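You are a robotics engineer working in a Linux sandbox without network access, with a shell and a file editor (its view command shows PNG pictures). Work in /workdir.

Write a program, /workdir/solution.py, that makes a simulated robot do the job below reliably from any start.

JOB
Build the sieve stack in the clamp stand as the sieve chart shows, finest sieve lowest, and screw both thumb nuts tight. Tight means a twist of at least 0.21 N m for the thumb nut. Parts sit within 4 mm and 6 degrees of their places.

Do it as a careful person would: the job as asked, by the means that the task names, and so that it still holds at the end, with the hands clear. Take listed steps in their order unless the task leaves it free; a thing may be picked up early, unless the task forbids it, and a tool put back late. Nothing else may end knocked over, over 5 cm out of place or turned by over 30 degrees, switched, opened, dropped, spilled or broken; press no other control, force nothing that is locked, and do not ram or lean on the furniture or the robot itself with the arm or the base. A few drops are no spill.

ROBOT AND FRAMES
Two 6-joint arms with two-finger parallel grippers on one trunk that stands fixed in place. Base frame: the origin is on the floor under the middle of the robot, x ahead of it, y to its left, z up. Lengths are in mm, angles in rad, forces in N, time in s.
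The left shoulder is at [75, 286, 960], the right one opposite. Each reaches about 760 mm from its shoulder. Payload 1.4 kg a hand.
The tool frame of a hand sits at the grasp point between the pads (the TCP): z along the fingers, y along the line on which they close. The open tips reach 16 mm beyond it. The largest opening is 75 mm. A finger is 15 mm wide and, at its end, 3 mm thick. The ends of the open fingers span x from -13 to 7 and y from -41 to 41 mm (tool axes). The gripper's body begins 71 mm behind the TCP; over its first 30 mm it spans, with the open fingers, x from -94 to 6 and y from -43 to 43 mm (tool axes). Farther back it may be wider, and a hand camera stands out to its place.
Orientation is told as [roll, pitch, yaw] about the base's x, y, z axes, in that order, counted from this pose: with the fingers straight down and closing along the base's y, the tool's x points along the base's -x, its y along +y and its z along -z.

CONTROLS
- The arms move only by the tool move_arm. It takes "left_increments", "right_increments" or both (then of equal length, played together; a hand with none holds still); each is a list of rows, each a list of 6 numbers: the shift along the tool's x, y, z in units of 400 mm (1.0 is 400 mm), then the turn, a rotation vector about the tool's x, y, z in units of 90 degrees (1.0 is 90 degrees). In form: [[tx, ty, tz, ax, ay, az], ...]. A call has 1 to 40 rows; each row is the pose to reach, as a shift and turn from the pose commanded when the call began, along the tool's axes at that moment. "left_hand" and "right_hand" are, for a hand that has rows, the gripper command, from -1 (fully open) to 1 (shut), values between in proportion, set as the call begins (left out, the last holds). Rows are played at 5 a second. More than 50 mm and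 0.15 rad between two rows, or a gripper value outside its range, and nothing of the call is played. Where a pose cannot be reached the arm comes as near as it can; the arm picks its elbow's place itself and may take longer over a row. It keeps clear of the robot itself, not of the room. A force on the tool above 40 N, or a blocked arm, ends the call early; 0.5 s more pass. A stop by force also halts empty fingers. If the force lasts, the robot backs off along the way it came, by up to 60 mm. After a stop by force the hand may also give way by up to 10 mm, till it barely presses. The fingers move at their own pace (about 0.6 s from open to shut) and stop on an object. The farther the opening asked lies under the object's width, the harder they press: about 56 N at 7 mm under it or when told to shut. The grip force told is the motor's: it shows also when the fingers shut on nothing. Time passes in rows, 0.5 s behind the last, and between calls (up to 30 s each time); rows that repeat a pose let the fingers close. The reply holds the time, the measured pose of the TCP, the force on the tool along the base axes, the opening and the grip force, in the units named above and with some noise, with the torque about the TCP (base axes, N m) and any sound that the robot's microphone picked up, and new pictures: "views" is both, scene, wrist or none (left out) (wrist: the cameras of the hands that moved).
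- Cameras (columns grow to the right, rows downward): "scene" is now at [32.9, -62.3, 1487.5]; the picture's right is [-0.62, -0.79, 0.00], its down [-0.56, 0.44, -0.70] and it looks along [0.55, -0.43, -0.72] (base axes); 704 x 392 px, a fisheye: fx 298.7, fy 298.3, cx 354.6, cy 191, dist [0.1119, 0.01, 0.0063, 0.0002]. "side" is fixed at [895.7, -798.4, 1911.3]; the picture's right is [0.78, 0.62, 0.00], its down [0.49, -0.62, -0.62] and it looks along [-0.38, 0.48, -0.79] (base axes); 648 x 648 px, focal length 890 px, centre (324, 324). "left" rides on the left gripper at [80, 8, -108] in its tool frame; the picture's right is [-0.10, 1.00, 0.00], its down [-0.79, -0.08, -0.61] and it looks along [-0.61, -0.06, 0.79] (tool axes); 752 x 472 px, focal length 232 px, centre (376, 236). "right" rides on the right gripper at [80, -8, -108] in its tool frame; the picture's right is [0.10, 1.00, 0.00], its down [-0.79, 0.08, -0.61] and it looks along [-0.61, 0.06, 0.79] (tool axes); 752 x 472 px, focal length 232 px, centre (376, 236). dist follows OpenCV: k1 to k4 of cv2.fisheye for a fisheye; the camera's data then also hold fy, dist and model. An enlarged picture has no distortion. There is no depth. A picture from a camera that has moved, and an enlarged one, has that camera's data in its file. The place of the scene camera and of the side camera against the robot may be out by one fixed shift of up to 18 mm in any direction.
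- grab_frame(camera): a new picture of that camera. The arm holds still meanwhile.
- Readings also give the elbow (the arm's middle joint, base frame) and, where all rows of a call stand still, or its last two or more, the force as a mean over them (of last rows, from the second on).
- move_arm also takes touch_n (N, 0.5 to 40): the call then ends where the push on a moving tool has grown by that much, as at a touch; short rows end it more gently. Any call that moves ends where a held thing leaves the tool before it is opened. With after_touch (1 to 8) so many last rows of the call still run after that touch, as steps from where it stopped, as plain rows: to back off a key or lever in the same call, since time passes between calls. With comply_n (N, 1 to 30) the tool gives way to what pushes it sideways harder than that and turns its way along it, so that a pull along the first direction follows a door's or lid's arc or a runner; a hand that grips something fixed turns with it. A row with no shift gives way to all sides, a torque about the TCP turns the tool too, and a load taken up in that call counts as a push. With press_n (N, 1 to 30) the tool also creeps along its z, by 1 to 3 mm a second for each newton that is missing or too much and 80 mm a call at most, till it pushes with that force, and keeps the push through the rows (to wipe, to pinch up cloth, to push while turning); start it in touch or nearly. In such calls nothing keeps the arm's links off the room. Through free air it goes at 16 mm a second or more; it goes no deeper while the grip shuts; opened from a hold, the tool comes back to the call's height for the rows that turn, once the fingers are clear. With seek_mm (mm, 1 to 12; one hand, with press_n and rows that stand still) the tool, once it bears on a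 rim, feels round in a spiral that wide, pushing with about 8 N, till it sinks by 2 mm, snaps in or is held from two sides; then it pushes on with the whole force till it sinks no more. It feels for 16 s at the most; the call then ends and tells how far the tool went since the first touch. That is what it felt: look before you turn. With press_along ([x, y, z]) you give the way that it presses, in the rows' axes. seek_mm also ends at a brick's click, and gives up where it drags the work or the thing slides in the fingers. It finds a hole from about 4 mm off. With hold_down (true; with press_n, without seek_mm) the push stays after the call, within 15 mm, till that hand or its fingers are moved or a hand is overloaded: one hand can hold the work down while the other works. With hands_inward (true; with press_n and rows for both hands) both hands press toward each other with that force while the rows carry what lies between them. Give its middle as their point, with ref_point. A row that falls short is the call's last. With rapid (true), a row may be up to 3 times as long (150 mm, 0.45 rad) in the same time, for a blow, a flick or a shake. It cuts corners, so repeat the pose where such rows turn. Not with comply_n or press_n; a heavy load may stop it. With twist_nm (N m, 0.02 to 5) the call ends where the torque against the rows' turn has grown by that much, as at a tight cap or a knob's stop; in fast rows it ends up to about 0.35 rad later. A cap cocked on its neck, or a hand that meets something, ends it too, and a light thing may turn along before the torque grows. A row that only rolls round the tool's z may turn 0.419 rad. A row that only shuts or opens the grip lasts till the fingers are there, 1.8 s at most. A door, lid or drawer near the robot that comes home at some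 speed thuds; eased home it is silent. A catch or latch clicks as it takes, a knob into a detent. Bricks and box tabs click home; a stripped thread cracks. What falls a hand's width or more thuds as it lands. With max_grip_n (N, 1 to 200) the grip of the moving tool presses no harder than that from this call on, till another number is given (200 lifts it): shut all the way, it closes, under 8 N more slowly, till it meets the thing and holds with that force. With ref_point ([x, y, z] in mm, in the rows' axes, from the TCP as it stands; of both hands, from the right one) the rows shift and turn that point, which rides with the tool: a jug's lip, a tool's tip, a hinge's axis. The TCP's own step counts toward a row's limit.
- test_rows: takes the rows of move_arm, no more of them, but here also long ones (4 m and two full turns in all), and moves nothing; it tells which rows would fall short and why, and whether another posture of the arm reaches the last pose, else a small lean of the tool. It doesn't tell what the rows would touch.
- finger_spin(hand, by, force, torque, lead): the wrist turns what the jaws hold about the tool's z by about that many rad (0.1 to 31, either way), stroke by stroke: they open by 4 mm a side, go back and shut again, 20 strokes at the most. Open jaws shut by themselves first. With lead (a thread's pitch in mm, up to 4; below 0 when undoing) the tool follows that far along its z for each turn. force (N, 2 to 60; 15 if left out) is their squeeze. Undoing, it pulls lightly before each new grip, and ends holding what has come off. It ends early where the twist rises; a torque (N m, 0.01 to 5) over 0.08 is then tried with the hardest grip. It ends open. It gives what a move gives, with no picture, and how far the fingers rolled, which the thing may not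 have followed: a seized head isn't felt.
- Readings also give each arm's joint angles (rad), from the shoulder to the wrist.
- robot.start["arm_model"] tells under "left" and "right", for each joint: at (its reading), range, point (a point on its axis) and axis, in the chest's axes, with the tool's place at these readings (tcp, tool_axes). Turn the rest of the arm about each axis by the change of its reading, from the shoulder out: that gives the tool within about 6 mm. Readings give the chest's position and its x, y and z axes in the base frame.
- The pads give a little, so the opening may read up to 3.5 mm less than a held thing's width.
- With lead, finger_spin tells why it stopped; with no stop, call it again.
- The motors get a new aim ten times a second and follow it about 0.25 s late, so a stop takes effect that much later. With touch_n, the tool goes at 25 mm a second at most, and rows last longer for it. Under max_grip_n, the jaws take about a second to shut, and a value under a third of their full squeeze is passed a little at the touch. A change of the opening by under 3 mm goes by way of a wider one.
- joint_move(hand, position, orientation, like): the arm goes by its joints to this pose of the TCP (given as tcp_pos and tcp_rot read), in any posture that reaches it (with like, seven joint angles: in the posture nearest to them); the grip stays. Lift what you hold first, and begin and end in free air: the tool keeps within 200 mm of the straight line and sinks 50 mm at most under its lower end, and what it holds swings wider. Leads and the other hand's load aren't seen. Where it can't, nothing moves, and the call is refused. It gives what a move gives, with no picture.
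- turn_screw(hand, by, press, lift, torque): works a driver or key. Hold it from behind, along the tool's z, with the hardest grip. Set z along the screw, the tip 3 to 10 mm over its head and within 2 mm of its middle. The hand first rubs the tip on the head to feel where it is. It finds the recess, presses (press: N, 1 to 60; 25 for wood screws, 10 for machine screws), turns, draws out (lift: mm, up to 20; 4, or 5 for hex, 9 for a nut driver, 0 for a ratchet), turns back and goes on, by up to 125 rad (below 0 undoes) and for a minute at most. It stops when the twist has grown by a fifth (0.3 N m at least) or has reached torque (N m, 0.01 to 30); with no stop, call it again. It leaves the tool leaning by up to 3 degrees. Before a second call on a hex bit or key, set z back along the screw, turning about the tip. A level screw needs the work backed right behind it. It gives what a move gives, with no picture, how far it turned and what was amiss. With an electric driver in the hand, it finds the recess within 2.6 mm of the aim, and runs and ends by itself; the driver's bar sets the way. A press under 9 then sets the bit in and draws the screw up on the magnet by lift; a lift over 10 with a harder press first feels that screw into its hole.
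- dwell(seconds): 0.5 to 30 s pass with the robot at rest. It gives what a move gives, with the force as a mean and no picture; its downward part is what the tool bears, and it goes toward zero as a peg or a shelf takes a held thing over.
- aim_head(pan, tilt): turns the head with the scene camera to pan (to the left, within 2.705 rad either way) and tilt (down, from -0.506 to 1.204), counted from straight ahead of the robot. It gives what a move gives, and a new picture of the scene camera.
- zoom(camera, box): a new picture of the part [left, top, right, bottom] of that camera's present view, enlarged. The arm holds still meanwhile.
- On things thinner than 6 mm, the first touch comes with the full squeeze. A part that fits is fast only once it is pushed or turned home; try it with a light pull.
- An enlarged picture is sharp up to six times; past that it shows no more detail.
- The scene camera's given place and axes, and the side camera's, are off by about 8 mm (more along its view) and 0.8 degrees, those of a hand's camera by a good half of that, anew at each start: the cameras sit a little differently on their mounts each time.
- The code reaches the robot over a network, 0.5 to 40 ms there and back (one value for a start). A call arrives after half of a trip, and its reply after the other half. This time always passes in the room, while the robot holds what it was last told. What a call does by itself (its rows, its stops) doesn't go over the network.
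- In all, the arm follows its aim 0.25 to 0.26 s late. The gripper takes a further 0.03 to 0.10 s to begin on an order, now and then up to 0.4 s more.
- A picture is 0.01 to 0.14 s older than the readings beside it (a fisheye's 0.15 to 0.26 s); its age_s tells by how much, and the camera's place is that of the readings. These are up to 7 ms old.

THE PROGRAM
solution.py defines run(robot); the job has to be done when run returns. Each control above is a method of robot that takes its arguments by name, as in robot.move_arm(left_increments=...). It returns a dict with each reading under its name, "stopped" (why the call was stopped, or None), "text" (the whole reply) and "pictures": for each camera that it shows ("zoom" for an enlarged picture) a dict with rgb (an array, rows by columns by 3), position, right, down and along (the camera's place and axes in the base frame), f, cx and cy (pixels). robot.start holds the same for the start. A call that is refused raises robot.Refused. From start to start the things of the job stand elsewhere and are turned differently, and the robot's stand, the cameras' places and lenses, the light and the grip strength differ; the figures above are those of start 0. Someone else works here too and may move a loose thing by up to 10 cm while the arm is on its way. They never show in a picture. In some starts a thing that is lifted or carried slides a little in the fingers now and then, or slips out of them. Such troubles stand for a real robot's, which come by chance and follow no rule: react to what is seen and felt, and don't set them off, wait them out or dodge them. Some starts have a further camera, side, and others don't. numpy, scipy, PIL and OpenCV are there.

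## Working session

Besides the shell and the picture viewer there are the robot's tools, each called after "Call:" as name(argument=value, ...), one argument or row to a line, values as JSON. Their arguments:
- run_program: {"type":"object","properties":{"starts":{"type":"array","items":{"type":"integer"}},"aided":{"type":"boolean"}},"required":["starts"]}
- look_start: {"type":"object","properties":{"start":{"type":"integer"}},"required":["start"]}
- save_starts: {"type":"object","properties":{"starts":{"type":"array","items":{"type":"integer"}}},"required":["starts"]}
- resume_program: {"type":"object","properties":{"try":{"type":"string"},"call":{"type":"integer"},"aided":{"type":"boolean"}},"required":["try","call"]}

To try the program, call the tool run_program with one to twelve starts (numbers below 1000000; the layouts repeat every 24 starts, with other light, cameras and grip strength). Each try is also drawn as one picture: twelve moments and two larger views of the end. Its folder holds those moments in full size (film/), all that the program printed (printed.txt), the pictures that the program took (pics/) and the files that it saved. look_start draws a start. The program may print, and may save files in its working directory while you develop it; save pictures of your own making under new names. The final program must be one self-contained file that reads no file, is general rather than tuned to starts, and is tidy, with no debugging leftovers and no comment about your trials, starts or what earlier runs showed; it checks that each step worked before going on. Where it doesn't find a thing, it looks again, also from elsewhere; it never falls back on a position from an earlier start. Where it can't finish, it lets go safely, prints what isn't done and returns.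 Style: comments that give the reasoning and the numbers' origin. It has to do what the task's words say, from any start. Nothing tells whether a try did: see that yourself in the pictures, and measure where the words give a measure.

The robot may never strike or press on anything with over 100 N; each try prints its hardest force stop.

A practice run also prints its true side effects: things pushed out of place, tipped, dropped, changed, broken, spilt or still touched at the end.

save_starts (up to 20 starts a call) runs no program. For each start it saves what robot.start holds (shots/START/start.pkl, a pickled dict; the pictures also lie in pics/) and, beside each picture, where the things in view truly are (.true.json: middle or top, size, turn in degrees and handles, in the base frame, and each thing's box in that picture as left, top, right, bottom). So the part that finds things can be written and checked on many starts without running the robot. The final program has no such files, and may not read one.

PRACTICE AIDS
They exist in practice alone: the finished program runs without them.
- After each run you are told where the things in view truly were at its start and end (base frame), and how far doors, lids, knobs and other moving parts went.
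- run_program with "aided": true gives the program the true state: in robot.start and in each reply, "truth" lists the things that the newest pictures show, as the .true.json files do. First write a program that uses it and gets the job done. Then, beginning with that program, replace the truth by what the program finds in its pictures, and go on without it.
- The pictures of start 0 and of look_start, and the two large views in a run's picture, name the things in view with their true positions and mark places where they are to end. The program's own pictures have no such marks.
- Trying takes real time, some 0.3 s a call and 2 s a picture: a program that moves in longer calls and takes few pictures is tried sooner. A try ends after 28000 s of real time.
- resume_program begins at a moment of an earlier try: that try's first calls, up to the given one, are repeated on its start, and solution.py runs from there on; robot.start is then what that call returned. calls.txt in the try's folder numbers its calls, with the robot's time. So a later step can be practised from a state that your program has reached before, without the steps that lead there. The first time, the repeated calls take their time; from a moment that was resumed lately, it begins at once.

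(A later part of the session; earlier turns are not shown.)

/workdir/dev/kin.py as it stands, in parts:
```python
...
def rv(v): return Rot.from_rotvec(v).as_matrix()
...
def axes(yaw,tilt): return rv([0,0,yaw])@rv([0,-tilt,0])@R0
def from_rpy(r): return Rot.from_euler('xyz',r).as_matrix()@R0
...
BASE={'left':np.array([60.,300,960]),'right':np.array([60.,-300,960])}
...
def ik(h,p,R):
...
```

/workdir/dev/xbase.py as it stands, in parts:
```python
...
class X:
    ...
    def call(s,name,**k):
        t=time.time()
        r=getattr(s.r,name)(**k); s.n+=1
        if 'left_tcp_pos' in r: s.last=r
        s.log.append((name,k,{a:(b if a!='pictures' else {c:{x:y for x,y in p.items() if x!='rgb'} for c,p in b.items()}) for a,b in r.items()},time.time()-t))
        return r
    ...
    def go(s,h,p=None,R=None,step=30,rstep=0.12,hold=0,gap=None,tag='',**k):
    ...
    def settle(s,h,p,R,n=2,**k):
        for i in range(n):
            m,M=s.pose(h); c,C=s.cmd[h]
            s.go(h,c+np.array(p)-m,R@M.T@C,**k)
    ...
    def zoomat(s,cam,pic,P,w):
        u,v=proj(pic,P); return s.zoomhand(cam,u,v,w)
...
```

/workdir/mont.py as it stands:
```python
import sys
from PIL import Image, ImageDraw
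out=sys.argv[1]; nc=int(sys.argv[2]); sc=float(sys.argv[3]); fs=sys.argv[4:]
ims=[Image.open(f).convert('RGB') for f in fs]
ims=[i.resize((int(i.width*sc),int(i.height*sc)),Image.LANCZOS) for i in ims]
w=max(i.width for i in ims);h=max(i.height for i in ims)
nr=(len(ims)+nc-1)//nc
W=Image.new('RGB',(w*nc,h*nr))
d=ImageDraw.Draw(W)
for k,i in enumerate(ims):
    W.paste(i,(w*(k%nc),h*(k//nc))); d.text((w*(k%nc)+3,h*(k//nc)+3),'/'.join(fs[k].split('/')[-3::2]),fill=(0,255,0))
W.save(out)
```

```bash
cd /workdir; cut -c1-130 runs/005_start0/printed.txt | sed 's/ T \[.*//' | head -68; ls runs/005_start0 runs/005_start0/pics | grep -v json | tr '\n' ' '; cd runs/005_start0/pics; python3 /workdir/mont.py /tmp/m1.png 3 0.9 002_zoom.png 003_zoom.png 004_zoom.png 005_left.png 006_zoom.png 012_zoom.png; python3 /workdir/mont.py /tmp/m2.png 2 1 007_left.png 008_left.png 009_left.png 010_left.png
```

```text
[{'name': 'sieve pan', 'centre': [571.0, 13.0, 790.0], 'size': [58.0, 58.0, 30.0], 'yaw': -97.0, 'tilt': 0, 'foot_top_z': [775.0, 
2  t3.4 p [ 327.5 -330.5 1000.6] e [-2.5 -0.5  0.6] er [0.4  0.23 0.92] F [-2.8, 0.5, -1.6]
4  t6.7 p [ 427.2 -330.6  985.5] e [ -2.8  -0.6 -14.5] er [-0.06  3.88 -0.29] F [-0.3, -0.1, 1.9]
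7  t9.9 p [347.4 -44.8 996.7] e [-2.6  5.2 -3.3] er [0.98 1.06 1.65] F [-0.1, -1.0, 0.5]
9  t12.3 p [ 306.1 -502.  1003. ] e [ 6.1 -2.   3. ] er [-0.16 -2.31 -0.6 ] F [-1.1, 1.5, -1.5]
10 far t14.7 p [577.    7.8 888.4] e [ 6.  -5.2  6.4] er [-1.42 -2.05 -0.71] F [-3.6, 2.7, 0.2]
11  t15.4 p [567.7  15.4 878.6] e [ 2.7 -2.8  3. ] er [-0.96 -0.82 -0.84] F [-4.5, 2.9, 0.4]
12  t16.1 p [565.   16.6 875.6] e [-3.3  0.8 -3.4] er [ 0.28  1.02 -0.45] F [4.1, -2.0, 0.4]
13  t16.9 p [570.4  13.7 881.1] e [-3.9  1.5 -4.3] er [ 0.63  1.19 -0.02] F [3.8, -3.3, 0.1]
15 far t18.1 p [567.4  16.5 858.2] e [-3.6  3.5 -3.8] er [0.84 1.46 0.38] F [2.7, -1.9, 0.0]
16  t18.8 p [572.4  12.6 861.6] e [-2.2  3.1 -4.2] er [0.67 1.19 0.7 ] F [3.7, -2.1, 0.0]
17  t19.5 p [570.9  12.9 861.7] e [-2.3  3.  -4.5] er [0.36 0.8  0.71] F [3.5, -1.5, 0.2]
18  t20.3 p [573.   10.6 865.1] e [-0.3  0.6 -1.4] er [-0.27 -0.14  0.6 ] F [-1.2, 0.0, -0.9]
20 far t21.8 p [573.    8.6 865.5] e [ 2.  -4.4  3.5] er [-0.57 -0.49 -1.77] F [-3.5, 3.0, -0.3]
21  t22.5 p [571.3  14.  861.9] e [ 2.3 -3.4  3.4] er [-0.49 -0.29 -0.89] F [-2.7, 1.9, 0.3]
22  t23.2 p [567.4  16.4 856.7] e [-1.3  0.  -1.9] er [0.16 0.6  0.16] F [1.9, -0.6, 0.6]
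23  t24.0 p [569.7  15.5 858.7] e [-2.6  2.5 -5.2] er [0.61 0.79 0.71] F [0.8, 0.3, -1.0]
25 far t26.1 p [576.3  13.4 866. ] e [5.3 0.4 4. ] er [-0.21 -0.85  2.29] F [-3.0, 1.4, 0.2]
26  t26.8 p [568.5  12.  861.6] e [ 2.8 -0.6  3.6] er [-0.31 -0.56  1.2 ] F [-3.6, 2.0, 0.0]
27  t27.6 p [569.4  11.5 861.8] e [ 1.2 -2.1  3.4] er [-0.35 -0.35 -0.21] F [-3.3, 1.6, 0.7]
28  t28.3 p [566.7  14.4 856.1] e [-3.1 -0.7 -2.5] er [ 0.19  0.61 -0.81] F [2.6, -1.0, -0.1]
30 far t29.7 p [571.4  11.5 844.4] e [ 0.4 -1.5  2.4] er [-0.64 -0.48 -1.26] F [-3.7, 2.0, -0.5]
31  t30.4 p [571.7  13.  842.6] e [ 1.1 -1.5  3. ] er [-0.5  -0.68 -0.7 ] F [-3.2, 3.1, -0.6]
32  t31.2 p [572.2  14.7 842.3] e [2.3 0.2 3.3] er [-0.28 -0.74  0.21] F [-2.3, 0.4, 0.6]
33  t31.9 p [570.7  13.7 841.2] e [2.  0.9 2.5] er [-0.18 -0.45  0.79] F [-3.2, 1.3, -0.3]
36 0+1 t32.6 p [571.7  13.1 842.3] e [1.5 0.3 3.6] er [-0.18 -0.45  0.79] F [-4.7, 3.0, 1.0]
37 0+1 t33.4 p [573.   13.4 842.1] e [1.3 0.6 3.4] er [-0.25 -0.41  0.71] F [-4.5, 2.8, 0.2]
38 0+1 t34.1 p [574.9  12.5 841.9] e [ 1.7 -0.3  3.2] er [-0.25 -0.41  0.71] F [-4.0, 1.8, 0.2]
39 0+1 t34.8 p [576.1  12.8 841.6] e [1.4 0.  2.9] er [-0.25 -0.41  0.71] F [-3.7, 2.5, 0.3]
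40 0+1 t35.5 p [578.1  12.3 841.3] e [ 1.9 -0.5  2.6] er [-0.25 -0.41  0.71] F [-4.2, 3.1, 0.0]
41 0+1 t36.3 p [578.9  12.  841.5] e [ 1.2 -0.8  2.8] er [-0.25 -0.41  0.71] F [-3.8, 1.3, -0.6]
42 0+1 t37.0 p [580.1  12.8 840.9] e [0.9 0.  2.2] er [-0.2  -0.31  0.71] F [-4.9, 1.7, 0.0]
43 0+1 t37.7 p [582.4  12.3 841. ] e [ 1.7 -0.5  2.3] er [-0.29 -0.39  0.68] F [-4.1, 2.7, 0.5]
44 0-1 t38.4 p [582.1  12.1 841.1] e [ 2.9 -0.7  2.4] er [-0.25 -0.41  0.6 ] F [0.6, 0.4, -0.3]
45 0-1 t39.1 p [576.7  13.7 834.6] e [-1.   0.9 -4.1] er [0.29 0.53 0.6 ] F [4.4, -1.3, -0.8]
46 0-1 t39.9 p [574.8  14.3 835. ] e [-1.4  1.5 -3.7] er [0.25 0.56 0.45] F [3.2, -1.9, -1.9]
47 0-1 t40.6 p [573.3  14.8 834.9] e [-1.4  2.  -3.8] er [0.36 0.76 0.5 ] F [3.2, -1.6, -1.5]
48 0-1 t41.3 p [571.7  15.1 834.9] e [-1.5  2.3 -3.8] er [0.36 0.76 0.5 ] F [3.6, -1.2, 0.4]
49 0-1 t42.0 p [570.6  14.6 835. ] e [-1.1  1.8 -3.7] er [0.35 0.63 0.43] F [4.4, -2.0, -0.9]
50 0-1 t42.8 p [568.8  14.5 834.8] e [-1.4  1.7 -3.9] er [0.31 0.66 0.28] F [3.9, -2.6, -0.4]
51 0-1 t43.5 p [566.7  14.5 834.7] e [-2.   1.7 -4. ] er [0.37 0.75 0.16] F [4.2, -1.9, -0.7]
52 1+1 t44.2 p [567.2  15.6 834.6] e [-1.5  1.3 -4.1] er [0.19 0.46 0.28] F [3.6, -2.3, 0.1]
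53 1+1 t44.9 p [567.4  16.5 834.9] e [-1.3  0.7 -3.8] er [0.22 0.51 0.39] F [3.8, -2.2, -1.1]
54 1+1 t45.6 p [567.5  18.2 835. ] e [-1.2  0.9 -3.7] er [0.29 0.53 0.48] F [3.7, -1.8, -0.5]
55 1+1 t46.4 p [567.1  19.4 835. ] e [-1.6  0.6 -3.7] er [0.34 0.63 0.6 ] F [3.3, -2.2, -0.9]
56 1+1 t47.2 p [567.2  20.8 834.7] e [-1.5  0.5 -4. ] er [0.34 0.63 0.6 ] F [3.5, -1.9, -0.6]
57 1+1 t47.9 p [566.   22.8 834.8] e [-2.7  1.  -3.9] er [0.32 0.78 0.64] F [3.6, -2.4, -0.2]
58 1+1 t48.6 p [566.4  24.3 834.2] e [-2.3  1.  -4.5] er [0.39 0.81 0.56] F [3.5, -1.9, -0.6]
59 1+1 t49.4 p [566.1  26.6 833.4] e [-2.6  1.8 -5.3] er [0.53 0.86 0.63] F [3.4, -2.2, -1.1]
60 1-1 t50.1 p [566.8  25.2 834.9] e [-1.9  1.9 -3.8] er [0.42 0.59 0.56] F [0.0, 0.2, -2.2]
61 1-1 t50.8 p [567.4  23.1 836.6] e [-1.3  1.3 -2.1] er [0.24 0.36 0.35] F [-1.1, 0.5, -1.0]
62 1-1 t51.5 p [567.5  22.6 836.9] e [-1.2  2.3 -1.8] er [0.24 0.36 0.35] F [-2.6, 1.3, -1.1]
63 1-1 t52.2 p [569.   19.5 840.2] e [0.3 0.7 1.5] er [-0.07 -0.18  0.12] F [-4.2, 1.6, 0.8]
64 1-1 t53.0 p [571.   17.2 842.4] e [ 2.3 -0.1  3.7] er [-0.27 -0.53  0.06] F [-3.2, 1.8, 0.2]
65 1-1 t53.7 p [570.4  15.8 841.1] e [1.7 0.  2.4] er [-0.28 -0.53 -0.05] F [-3.7, 1.9, -0.6]
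66 1-1 t54.4 p [570.3  13.9 841.3] e [ 1.6 -0.4  2.6] er [-0.17 -0.52 -0.21] F [-3.2, 2.3, 0.4]
67 1-1 t55.1 p [569.9  12.5 841.3] e [ 1.2 -0.3  2.6] er [-0.24 -0.55 -0.3 ] F [-2.6, 2.2, 0.1]
68 2+1 t55.9 p [571.   11.8 843.4] e [ 2.3 -1.   3.2] er [-0.23 -0.62 -0.27] F [-3.7, 2.1, 0.0]
69 2+1 t56.6 p [570.7  11.7 843.9] e [ 2.  -1.1  2.2] er [-0.2  -0.57 -0.27] F [-3.1, 1.8, 0.6]
70 2+1 t57.3 p [570.   12.2 844.1] e [ 1.3 -0.6  0.9] er [-0.14 -0.48 -0.27] F [1.5, -1.0, -0.2]
71 2+1 t58.0 p [569.6  12.7 843.9] e [ 0.9 -0.1 -0.8] er [-0.19 -0.38 -0.4 ] F [-1.3, -0.1, -0.7]
72 2+1 t58.8 p [570.   12.2 845.5] e [ 1.3 -0.6 -0.7] er [-0.19 -0.38 -0.4 ] F [-2.1, 0.2, -0.5]
73 2+1 t59.5 p [569.5  12.4 845.7] e [ 0.8 -0.4 -2. ] er [-0.07 -0.18 -0.34] F [1.5, 0.4, -0.9]
74 2+1 t60.2 p [569.3  12.2 846.5] e [ 0.6 -0.6 -2.7] er [-0.02 -0.08 -0.34] F [-0.8, 1.0, -0.8]
75 2+1 t60.9 p [568.6  12.7 846.5] e [-0.1 -0.1 -4.2] er [ 0.1   0.11 -0.4 ] F [0.8, 0.0, -1.3]
76 2-1 t61.6 p [568.7  12.8 846.3] e [ 0.   0.  -2.9] er [ 0.1   0.11 -0.4 ] F [-0.3, 0.4, -1.7]
77 2-1 t62.4 p [568.7  13.  846.1] e [ 0.   0.2 -1.6] er [ 0.1   0.11 -0.4 ] F [0.3, 0.1, -0.7]
78 2-1 t63.1 p [568.7  13.1 845.8] e [ 0.   0.3 -0.4] er [ 0.1   0.11 -0.4 ] F [2.4, -1.2, 0.0]
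runs/005_start0: calls.txt film film.png log.pkl pics printed.txt solution.py  runs/005_start0/pics: 000_left.png 000_right.png 000_scene.png 000_side.png 001_scene.png 003_zoom.png 006_zoom.png 007_zoom.png 008_left.png 009_zoom.png 016_left.png 022_left.png 028_left.png 034_left.png 039_left.png 040_zoom.png Traceback (most recent call last):
  File "/workdir/mont.py", line 4, in <module>
    ims=[Image.open(f).convert('RGB') for f in fs]
         ~~~~~~~~~~^^^
    fp = builtins.open(filename, "rb")
FileNotFoundError: [Errno 2] No such file or directory: '002_zoom.png'
Traceback (most recent call last):
  File "/workdir/mont.py", line 4, in <module>
    ims=[Image.open(f).convert('RGB') for f in fs]
         ~~~~~~~~~~^^^
FileNotFoundError: [Errno 2] No such file or directory: '007_left.png'
```

View /tmp/m1.png

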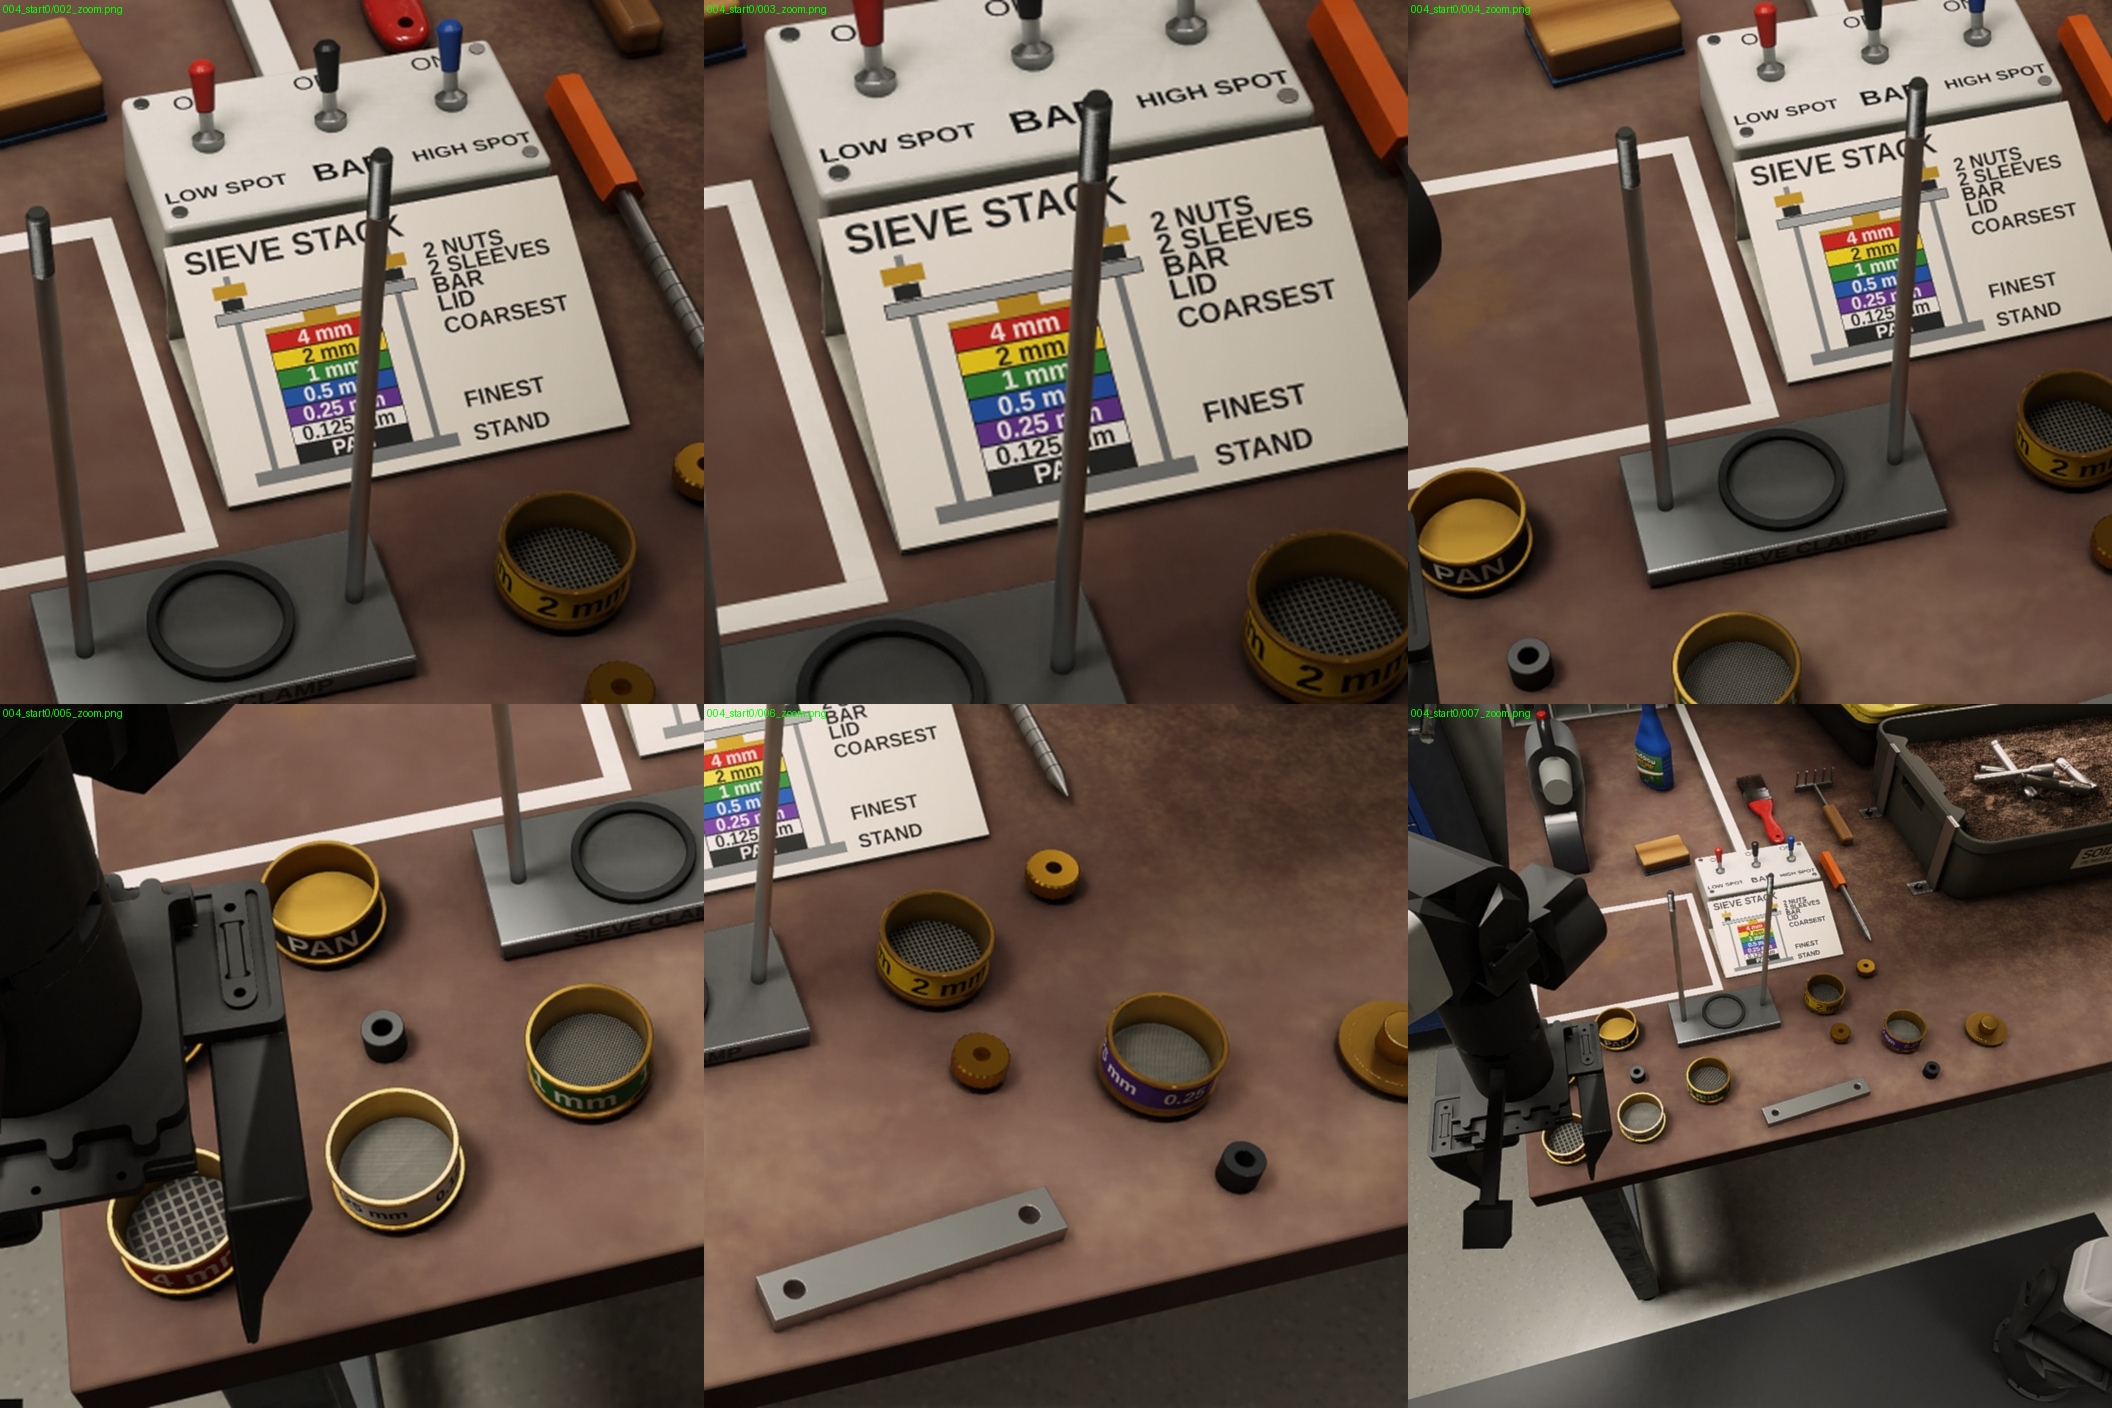

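View /tmp/m2.png

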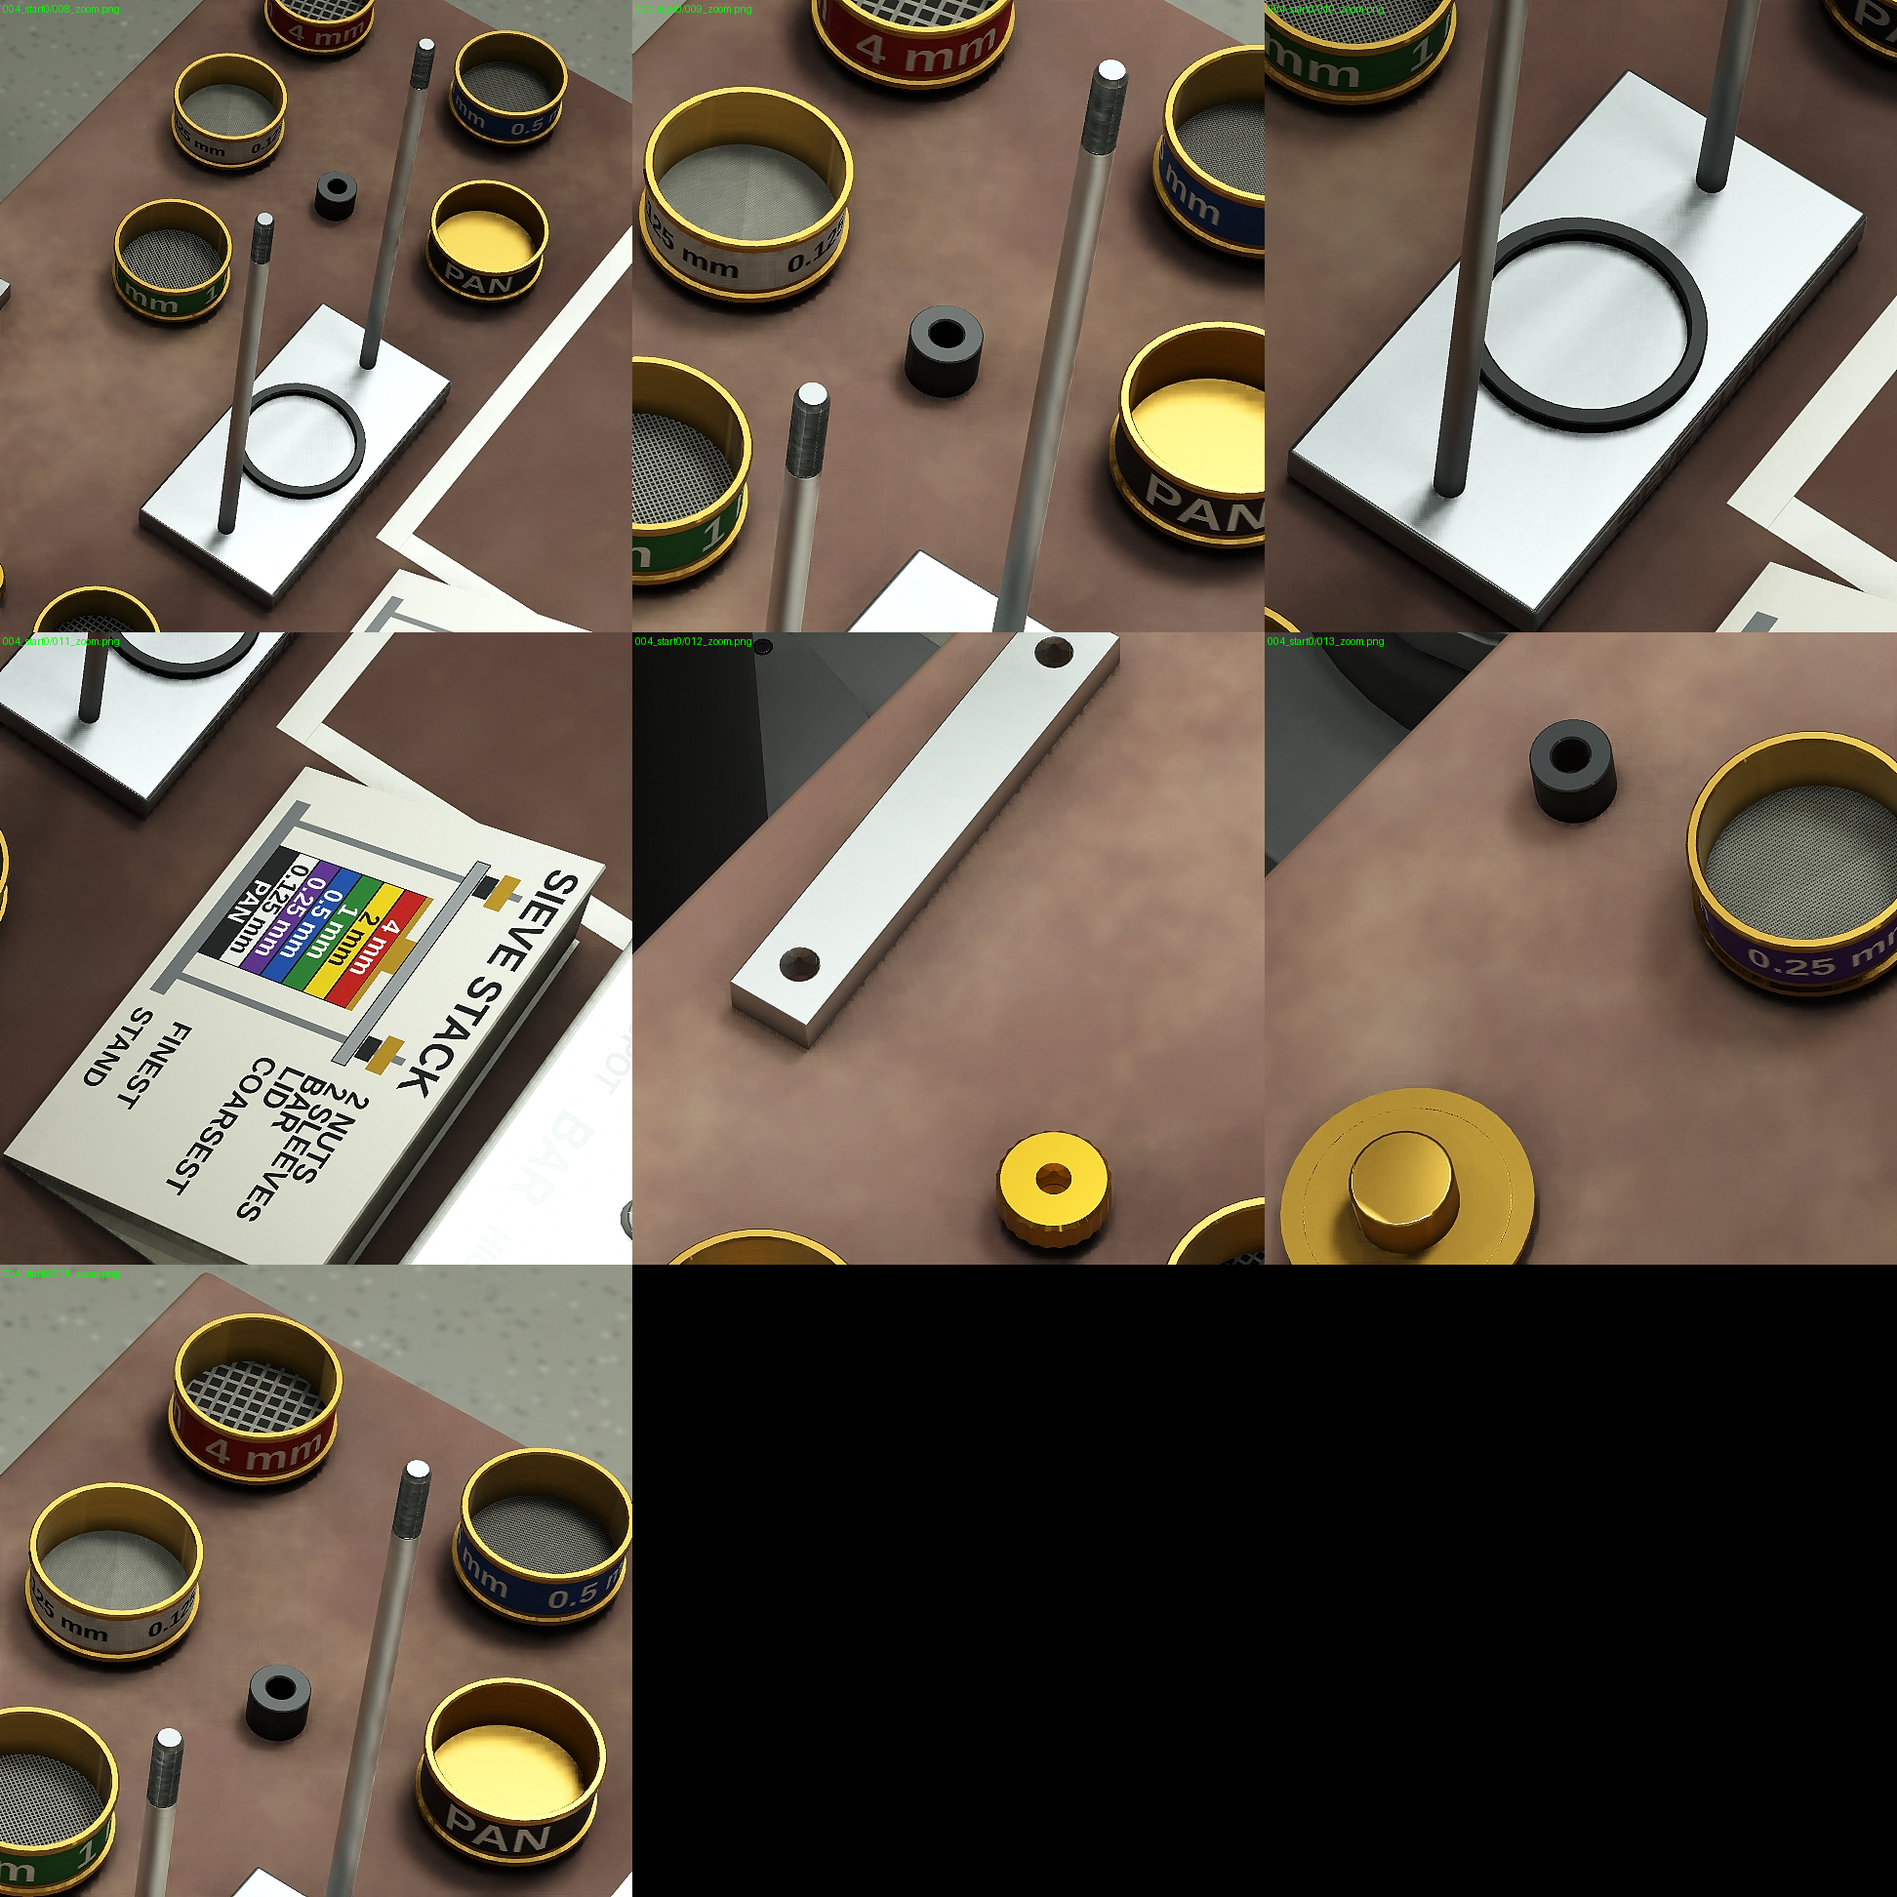

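```bash
cd /workdir; sed -i 's/^ims=\[Image.open/import os\nif os.path.exists(out): os.remove(out)\nims=[Image.open/' mont.py; cd runs/005_start0/pics; python3 /workdir/mont.py /tmp/m1.png 3 0.8 003_zoom.png 006_zoom.png 007_zoom.png 009_zoom.png 040_zoom.png 008_left.png; python3 /workdir/mont.py /tmp/m2.png 2 1 016_left.png 034_left.png
```

```text
(no output)
```

View /tmp/m1.png

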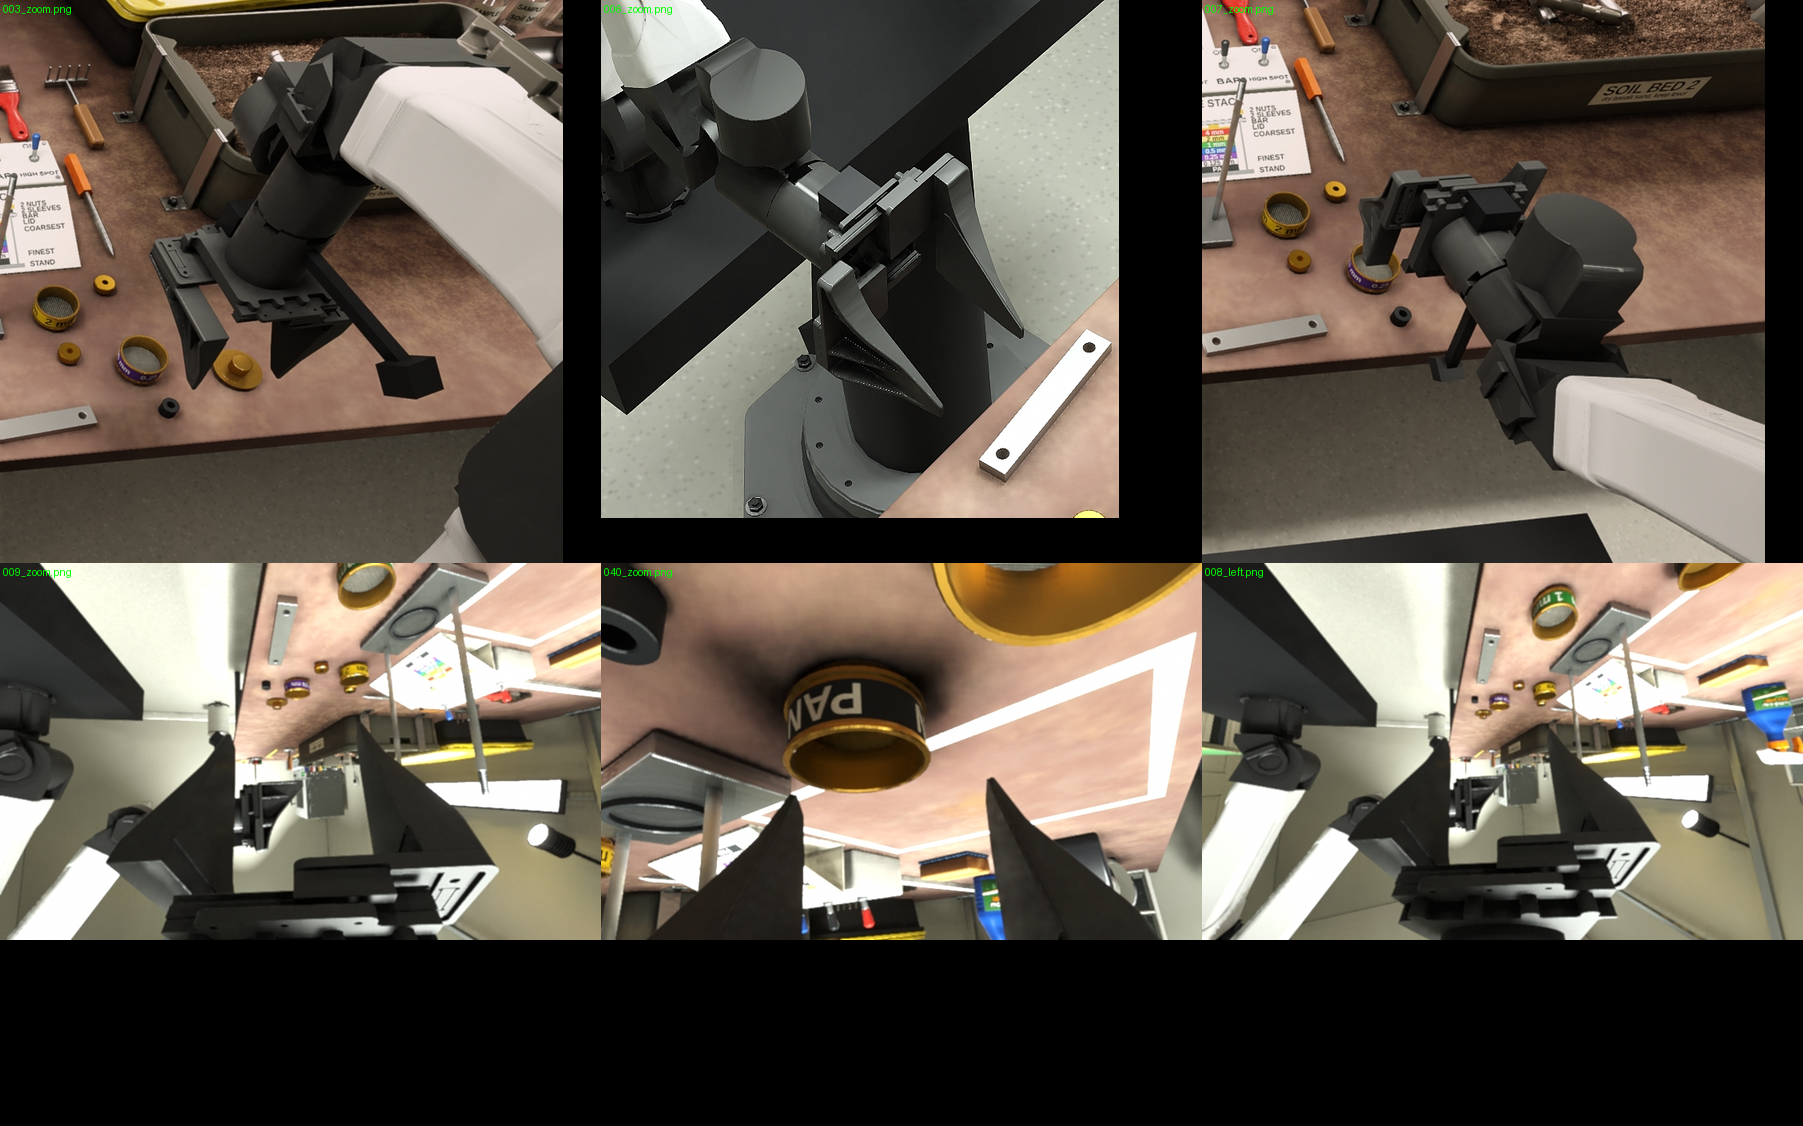

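View /tmp/m2.png

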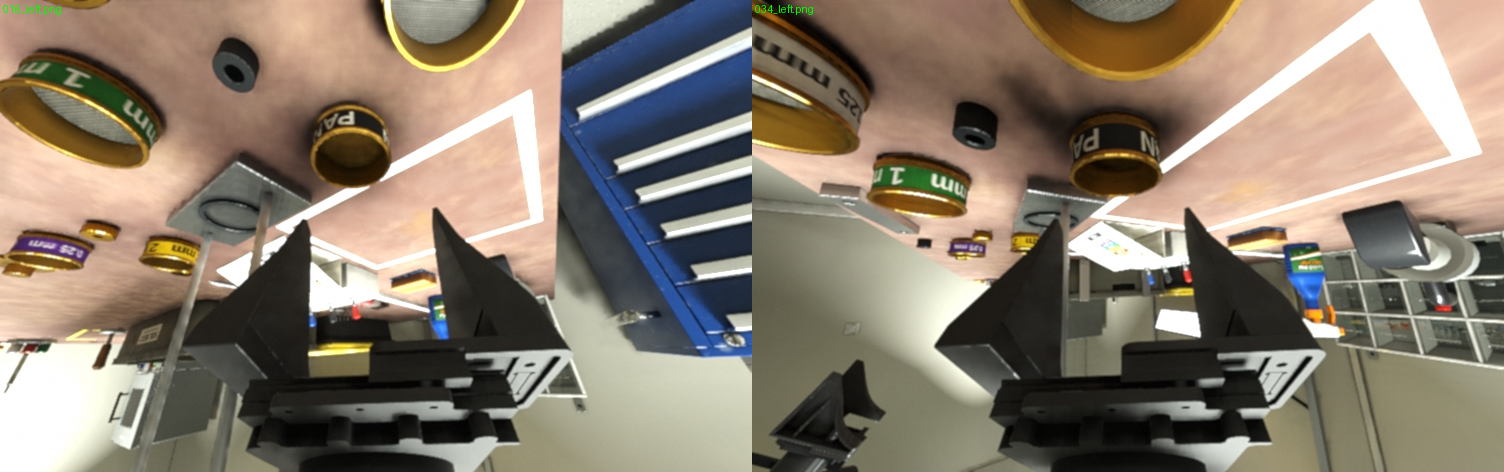

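```bash
cd /workdir; cat > /tmp/j.py <<'E'
import sys,pickle;sys.path.insert(0,'dev')
from kin import *
L=pickle.load(open(sys.argv[1]+'/log.pkl','rb'))
d=pickle.load(open('shots/0/start.pkl','rb'))
cmd={h:(np.array(d[h+'_tcp_pos']),from_rpy(d[h+'_tcp_rot'])) for h in BASE}
qm={h:ik(h,*cmd[h])[0] for h in BASE}
np.set_printoptions(precision=0,formatter={'float':lambda v:f'{v:5.0f}'})
for n,(name,k,r,t) in enumerate(L):
    if name!='move_arm':continue
    for h in BASE:
        if h+'_increments' in k:
            row=np.array(k[h+'_increments'][-1]); c,C=cmd[h]
            cmd[h]=(c+C@row[:3]*400,C@rv(row[3:]*np.pi/2))
            q=ik(h,np.array(r[h+'_tcp_pos']),from_rpy(r[h+'_tcp_rot']))[0]
            if n<34 or n%2: print(n+1,h[0],(q-qm[h])*1000,(q-ik(h,*cmd[h])[0])*1000); qm[h]=q
E
python3 /tmp/j.py runs/005_start0 | head -52
cat > dev/e2.py <<'E'
def main(x):
    sc=x.call('aim_head',pan=-0.0,tilt=1.1)['pictures']['scene']
    sd=x.r.start['pictures']['side']
    x.go('left',[280,450,1000],axes(0,20*D))
    h='right'
    # along tool x, from the scene camera
    def view(cam,pic,P,R,w):
        x.go(h,P,R); x.settle(h,P,R,2); x.zoomat(cam,pic,np.array(P)-70*R[:,2],w)
    P=np.array([420,-330,1050.]); v=P-sd['position']; v/=np.linalg.norm(v)
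    z=np.array([1,0.3,0.]); z-=v*(z@v); z/=np.linalg.norm(z)
    view('side',sd,P,np.c_[v,np.cross(z,v),z],260)
    z=np.array([1,0.5,-0.3]); z-=v*(z@v); z/=np.linalg.norm(z)
    R=np.c_[np.cross(-v,z),-v,z]
    if R[2,0]>0: R=np.c_[np.cross(v,z),v,z]
    print(ik(h,P,R))
    view('side',sd,P,R,300)
    x.go(h,gap=0,hold=4)
    x.zoomat('side',sd,np.array(P)-40*R[:,2],150)
E
cat dev/kin.py dev/xbase.py dev/e2.py > solution.py
```

```text
2 r [  681    91   -68   -14    15   656] [   -4    -5     4     6     6   -20]
4 r [  -46  -456  1260 -2311   133   104] [    2    -5    -6    79    -7   -11]
7 l [  -42  -121   385 -1065  -315  1004] [   -2    -8    10    16    21   -23]
9 r [ -658   209  -978  1852   249  -698] [   -4    -8     8   -36    22    18]
10 l [  277   931 -1161   470   291  -248] [   -1   -18    24   -50   -10     8]
11 l [    3    29   -38    76     5    -6] [    1   -10    14   -24   -14    11]
12 l [   -3     6    -4    14    11    -8] [    0     7    -5    16    -8     5]
13 l [   -0   -13    13   -33     1    -0] [   -1    10   -10    24    -0    -1]
15 l [    4  -289   731  -680    -7     1] [    1     4    -8    34     4    -4]
16 l [   -2    -1     8   -42     0    -1] [    1     6    -8    25     8    -8]
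17 l [    0    -8    15   -10    -5     3] [    1     1     7     6     7    -9]
18 l [   -2     1    -9    -3    -0     0] [   -0    -3    14   -15     6   -10]
20 l [  -83    71  -152   173   396  -431] [    1    -4     0   -18   -23    24]
21 l [   -0    10   -14    34    32   -37] [    0     1   -12    -3   -13    11]
22 l [   -1    -1    16     2     4    -2] [   -1     6   -10    16    -1    -5]
23 l [    1    -4     6   -18    -3    11] [   -1     7    -1    15     9   -10]
25 l [  155   -23    29   -63  -747   806] [   -2    -5     2   -22    30   -31]
26 l [    2     5    -2    31   -45    44] [   -2    -6     3   -15    14   -19]
27 l [    0     5   -10     7    -3     6] [   -1    -1    -8     0    -4    -0]
28 l [   -0    -0    16    -3    12    -9] [   -1     4    -3    13    -9     9]
30 l [  -69    22    -6   -34   337  -370] [    3    -8    11   -16   -20    15]
31 l [   -5     8   -13    15    31   -22] [    1    -8    10   -16   -10     9]
32 l [    3     1    -2     4     2    -3] [    1    -7     5   -12     3    -0]
33 l [   -1     1     1     2    -7     1] [    1    -4     2    -6     9    -9]
36 l [   -0     4   -11     8     0    -0] [   -0    -6     1    -3    10   -10]
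38 l [    3    14   -25    11    -4     2] [   -1    -4    -2    -3     8   -10]
40 l [    3    14   -23     9    -2     2] [   -1    -2    -4    -3     8   -10]
42 l [    3     9   -16     9    -2     2] [   -1    -5     3    -5     8   -10]
44 l [    1     8   -15     5    -2     2] [    0     3   -12     0     6    -8]
46 l [   -3   -11    36    -6    -0    -0] [    0     5     2     4     4    -6]
48 l [   -2   -11    18    -4     2    -2] [    2     6    -2    11     4    -6]
50 l [   -3   -11    23   -13    -1     1] [    1     6    -1     8     2    -3]
52 l [    0   -11    24   -16    -0     0] [    0     4     6    -1     2    -4]
54 l [    4    -3     4     2     0     1] [   -1     7    -2     6     6    -7]
56 l [    4    -5     9    -2    -1     2] [   -2     8    -5     9     8   -10]
58 l [    6    -7    14    -4    -4     4] [   -2     7    -2    10     7    -9]
60 l [    1    -4     5    -5     1     3] [   -0     4     3     6     8    -7]
62 l [   -3     1    -8     2    -1    -0] [    2    -1     6     3     3    -3]
64 l [   -5     3   -20    -1    -0    -0] [    2    -4    -3    -4    -0     1]
66 l [   -6     6    -8     2     2    -0] [    1    -4     1    -6    -1     5]
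68 l [   -3     3   -13     8     1    -1] [    1    -2    -4    -6    -2     5]
70 l [   -0    -3     2     5     0    -0] [    0    -1     3   -10    -2     5]
72 l [    1    -1    -5     7    -3     1] [    1     1     4   -13    -5     6]
74 l [   -1     1    -9    14     1    -1] [    0     6     1    -8    -4     5]
76 l [    1    -0    -1     5    -1     1] [    1     6     0    -3    -4     6]
78 l [    1    -0     2    -2    -0     0] [    1     2    -3     4    -5     7]
80 l [   -1     1     7    -1     1    -2] [    0    -1    -1    13    -3     5]
82 l [   -1     1     4   -10     1     0] [   -0    -4    -3    12    -3     5]
```

Call:
run_program(
  starts=[0],
  aided=true,
)

```text
start 0: the program ran to its end; ended at 16 s after 12 calls; force stops 0; side effects: none; picture: runs/006_start0/film.png
truly, at the start (base frame, mm): sieve pan middle [571.0, 13.0, 790.0], turned -97.0 degrees; test sieve middle [424.0, 1.0, 790.0], turned -14.0 degrees; test sieve middle [468.0, -374.0, 790.0], turned -65.0 degrees; test sieve middle [527.0, 103.0, 790.0], turned -38.0 degrees; test sieve middle [457.0, -93.0, 790.0], turned -123.0 degrees; test sieve middle [560.0, -290.0, 790.0], turned -87.0 degrees; test sieve middle [417.0, 94.0, 790.0], turned -76.0 degrees; sieve lid middle [449.0, -494.0, 786.0], turned 25.0 degrees; clamp bar middle [396.0, -223.0, 781.0], turned -85.0 degrees; spacer sleeve middle [403.0, -387.0, 783.0], turned -10.0 degrees; spacer sleeve middle [494.0, -4.0, 783.0], turned -66.0 degrees; thumb nut middle [491.0, -290.0, 782.0], turned -104.0 degrees; thumb nut middle [598.0, -370.0, 782.0], turned -17.0 degrees; clamp stand middle [565.0, -140.0, 898.0], turned -90.0 degrees
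truly, at the end (base frame, mm): sieve pan middle [571.0, 13.0, 790.0], turned -97.0 degrees; test sieve middle [424.0, 1.0, 790.0], turned -14.0 degrees; test sieve middle [468.0, -374.0, 790.0], turned -65.0 degrees; test sieve middle [527.0, 103.0, 790.0], turned -38.0 degrees; test sieve middle [457.0, -93.0, 790.0], turned -123.0 degrees; test sieve middle [560.0, -290.0, 790.0], turned -87.0 degrees; test sieve middle [417.0, 94.0, 790.0], turned -76.0 degrees; sieve lid middle [449.0, -494.0, 786.0], turned 25.0 degrees; clamp bar middle [396.0, -223.0, 781.0], turned -85.0 degrees; spacer sleeve middle [403.0, -387.0, 783.0], turned -10.0 degrees; spacer sleeve middle [494.0, -4.0, 783.0], turned -66.0 degrees; thumb nut middle [491.0, -290.0, 782.0], turned -104.0 degrees; thumb nut middle [598.0, -370.0, 782.0], turned -17.0 degrees; clamp stand middle [565.0, -140.0, 898.0], turned -90.0 degrees; sieve chart middle [695.0, -256.0, 803.0], turned -89.0 degrees
2  t4.6 p [275.8 449.  999.7] e [-4.2 -1.  -0.3] er [0.09 1.09 1.59] F [-0.3, -0.9, -1.5] T [0.01, 0.08, 0.08] g 75.1 0.0  
3  t7.6 p [ 414.5 -327.7 1040.1] e [-5.5  2.3 -9.9] er [-0.39  2.67  0.44] F [1.3, -1.7, 0.8] T [-0.01, 0.04, -0.02] g 75.1 0.0  
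4  t8.4 p [ 425.1 -331.5 1057.8] e [-0.4  0.8 -2.1] er [-0.29  0.72 -0.28] F [0.8, -0.2, 0.8] T [-0.01, 0.04, -0.02] g 75.1 0.0  
5  t9.1 p [ 422.8 -331.4 1054.3] e [ 2.4 -0.6  2.2] er [-0.13 -0.4  -0.76] F [-0.3, 1.3, -1.6] T [0.0, -0.02, -0.02] g 75.1 0.0  
(array([-0.31, -0.47,  2.5 , -0.11,  0.74, -1.19]), np.float64(295.9563012429604))
7  t12.4 p [ 418.2 -327.9 1045.7] e [-1.8  2.1 -4.3] er [ 1.84  1.45 -0.07] F [0.5, -0.1, 1.0] T [0.06, 0.1, 0.0] g 75.1 0.1  
8  t13.2 p [ 420.4 -330.7 1050.4] e [-1.4  1.4 -3.9] er [1.17 1.01 0.29] F [1.1, -0.9, 0.8] T [0.07, 0.05, -0.02] g 75.1 0.1  
9  t13.9 p [ 420.9 -330.4 1051.2] e [-0.5  1.  -2.7] er [0.14 0.41 0.61] F [0.1, 0.2, -1.4] T [0.0, 0.04, 0.04] g 75.1 0.2  
11  t16.0 p [ 421.1 -330.3 1051.5] e [-0.3  1.1 -2.4] er [0.08 0.39 0.38] F [-0.2, -0.5, -0.4] T [-0.04, 0.03, 0.03] g 0.0 40.4
```

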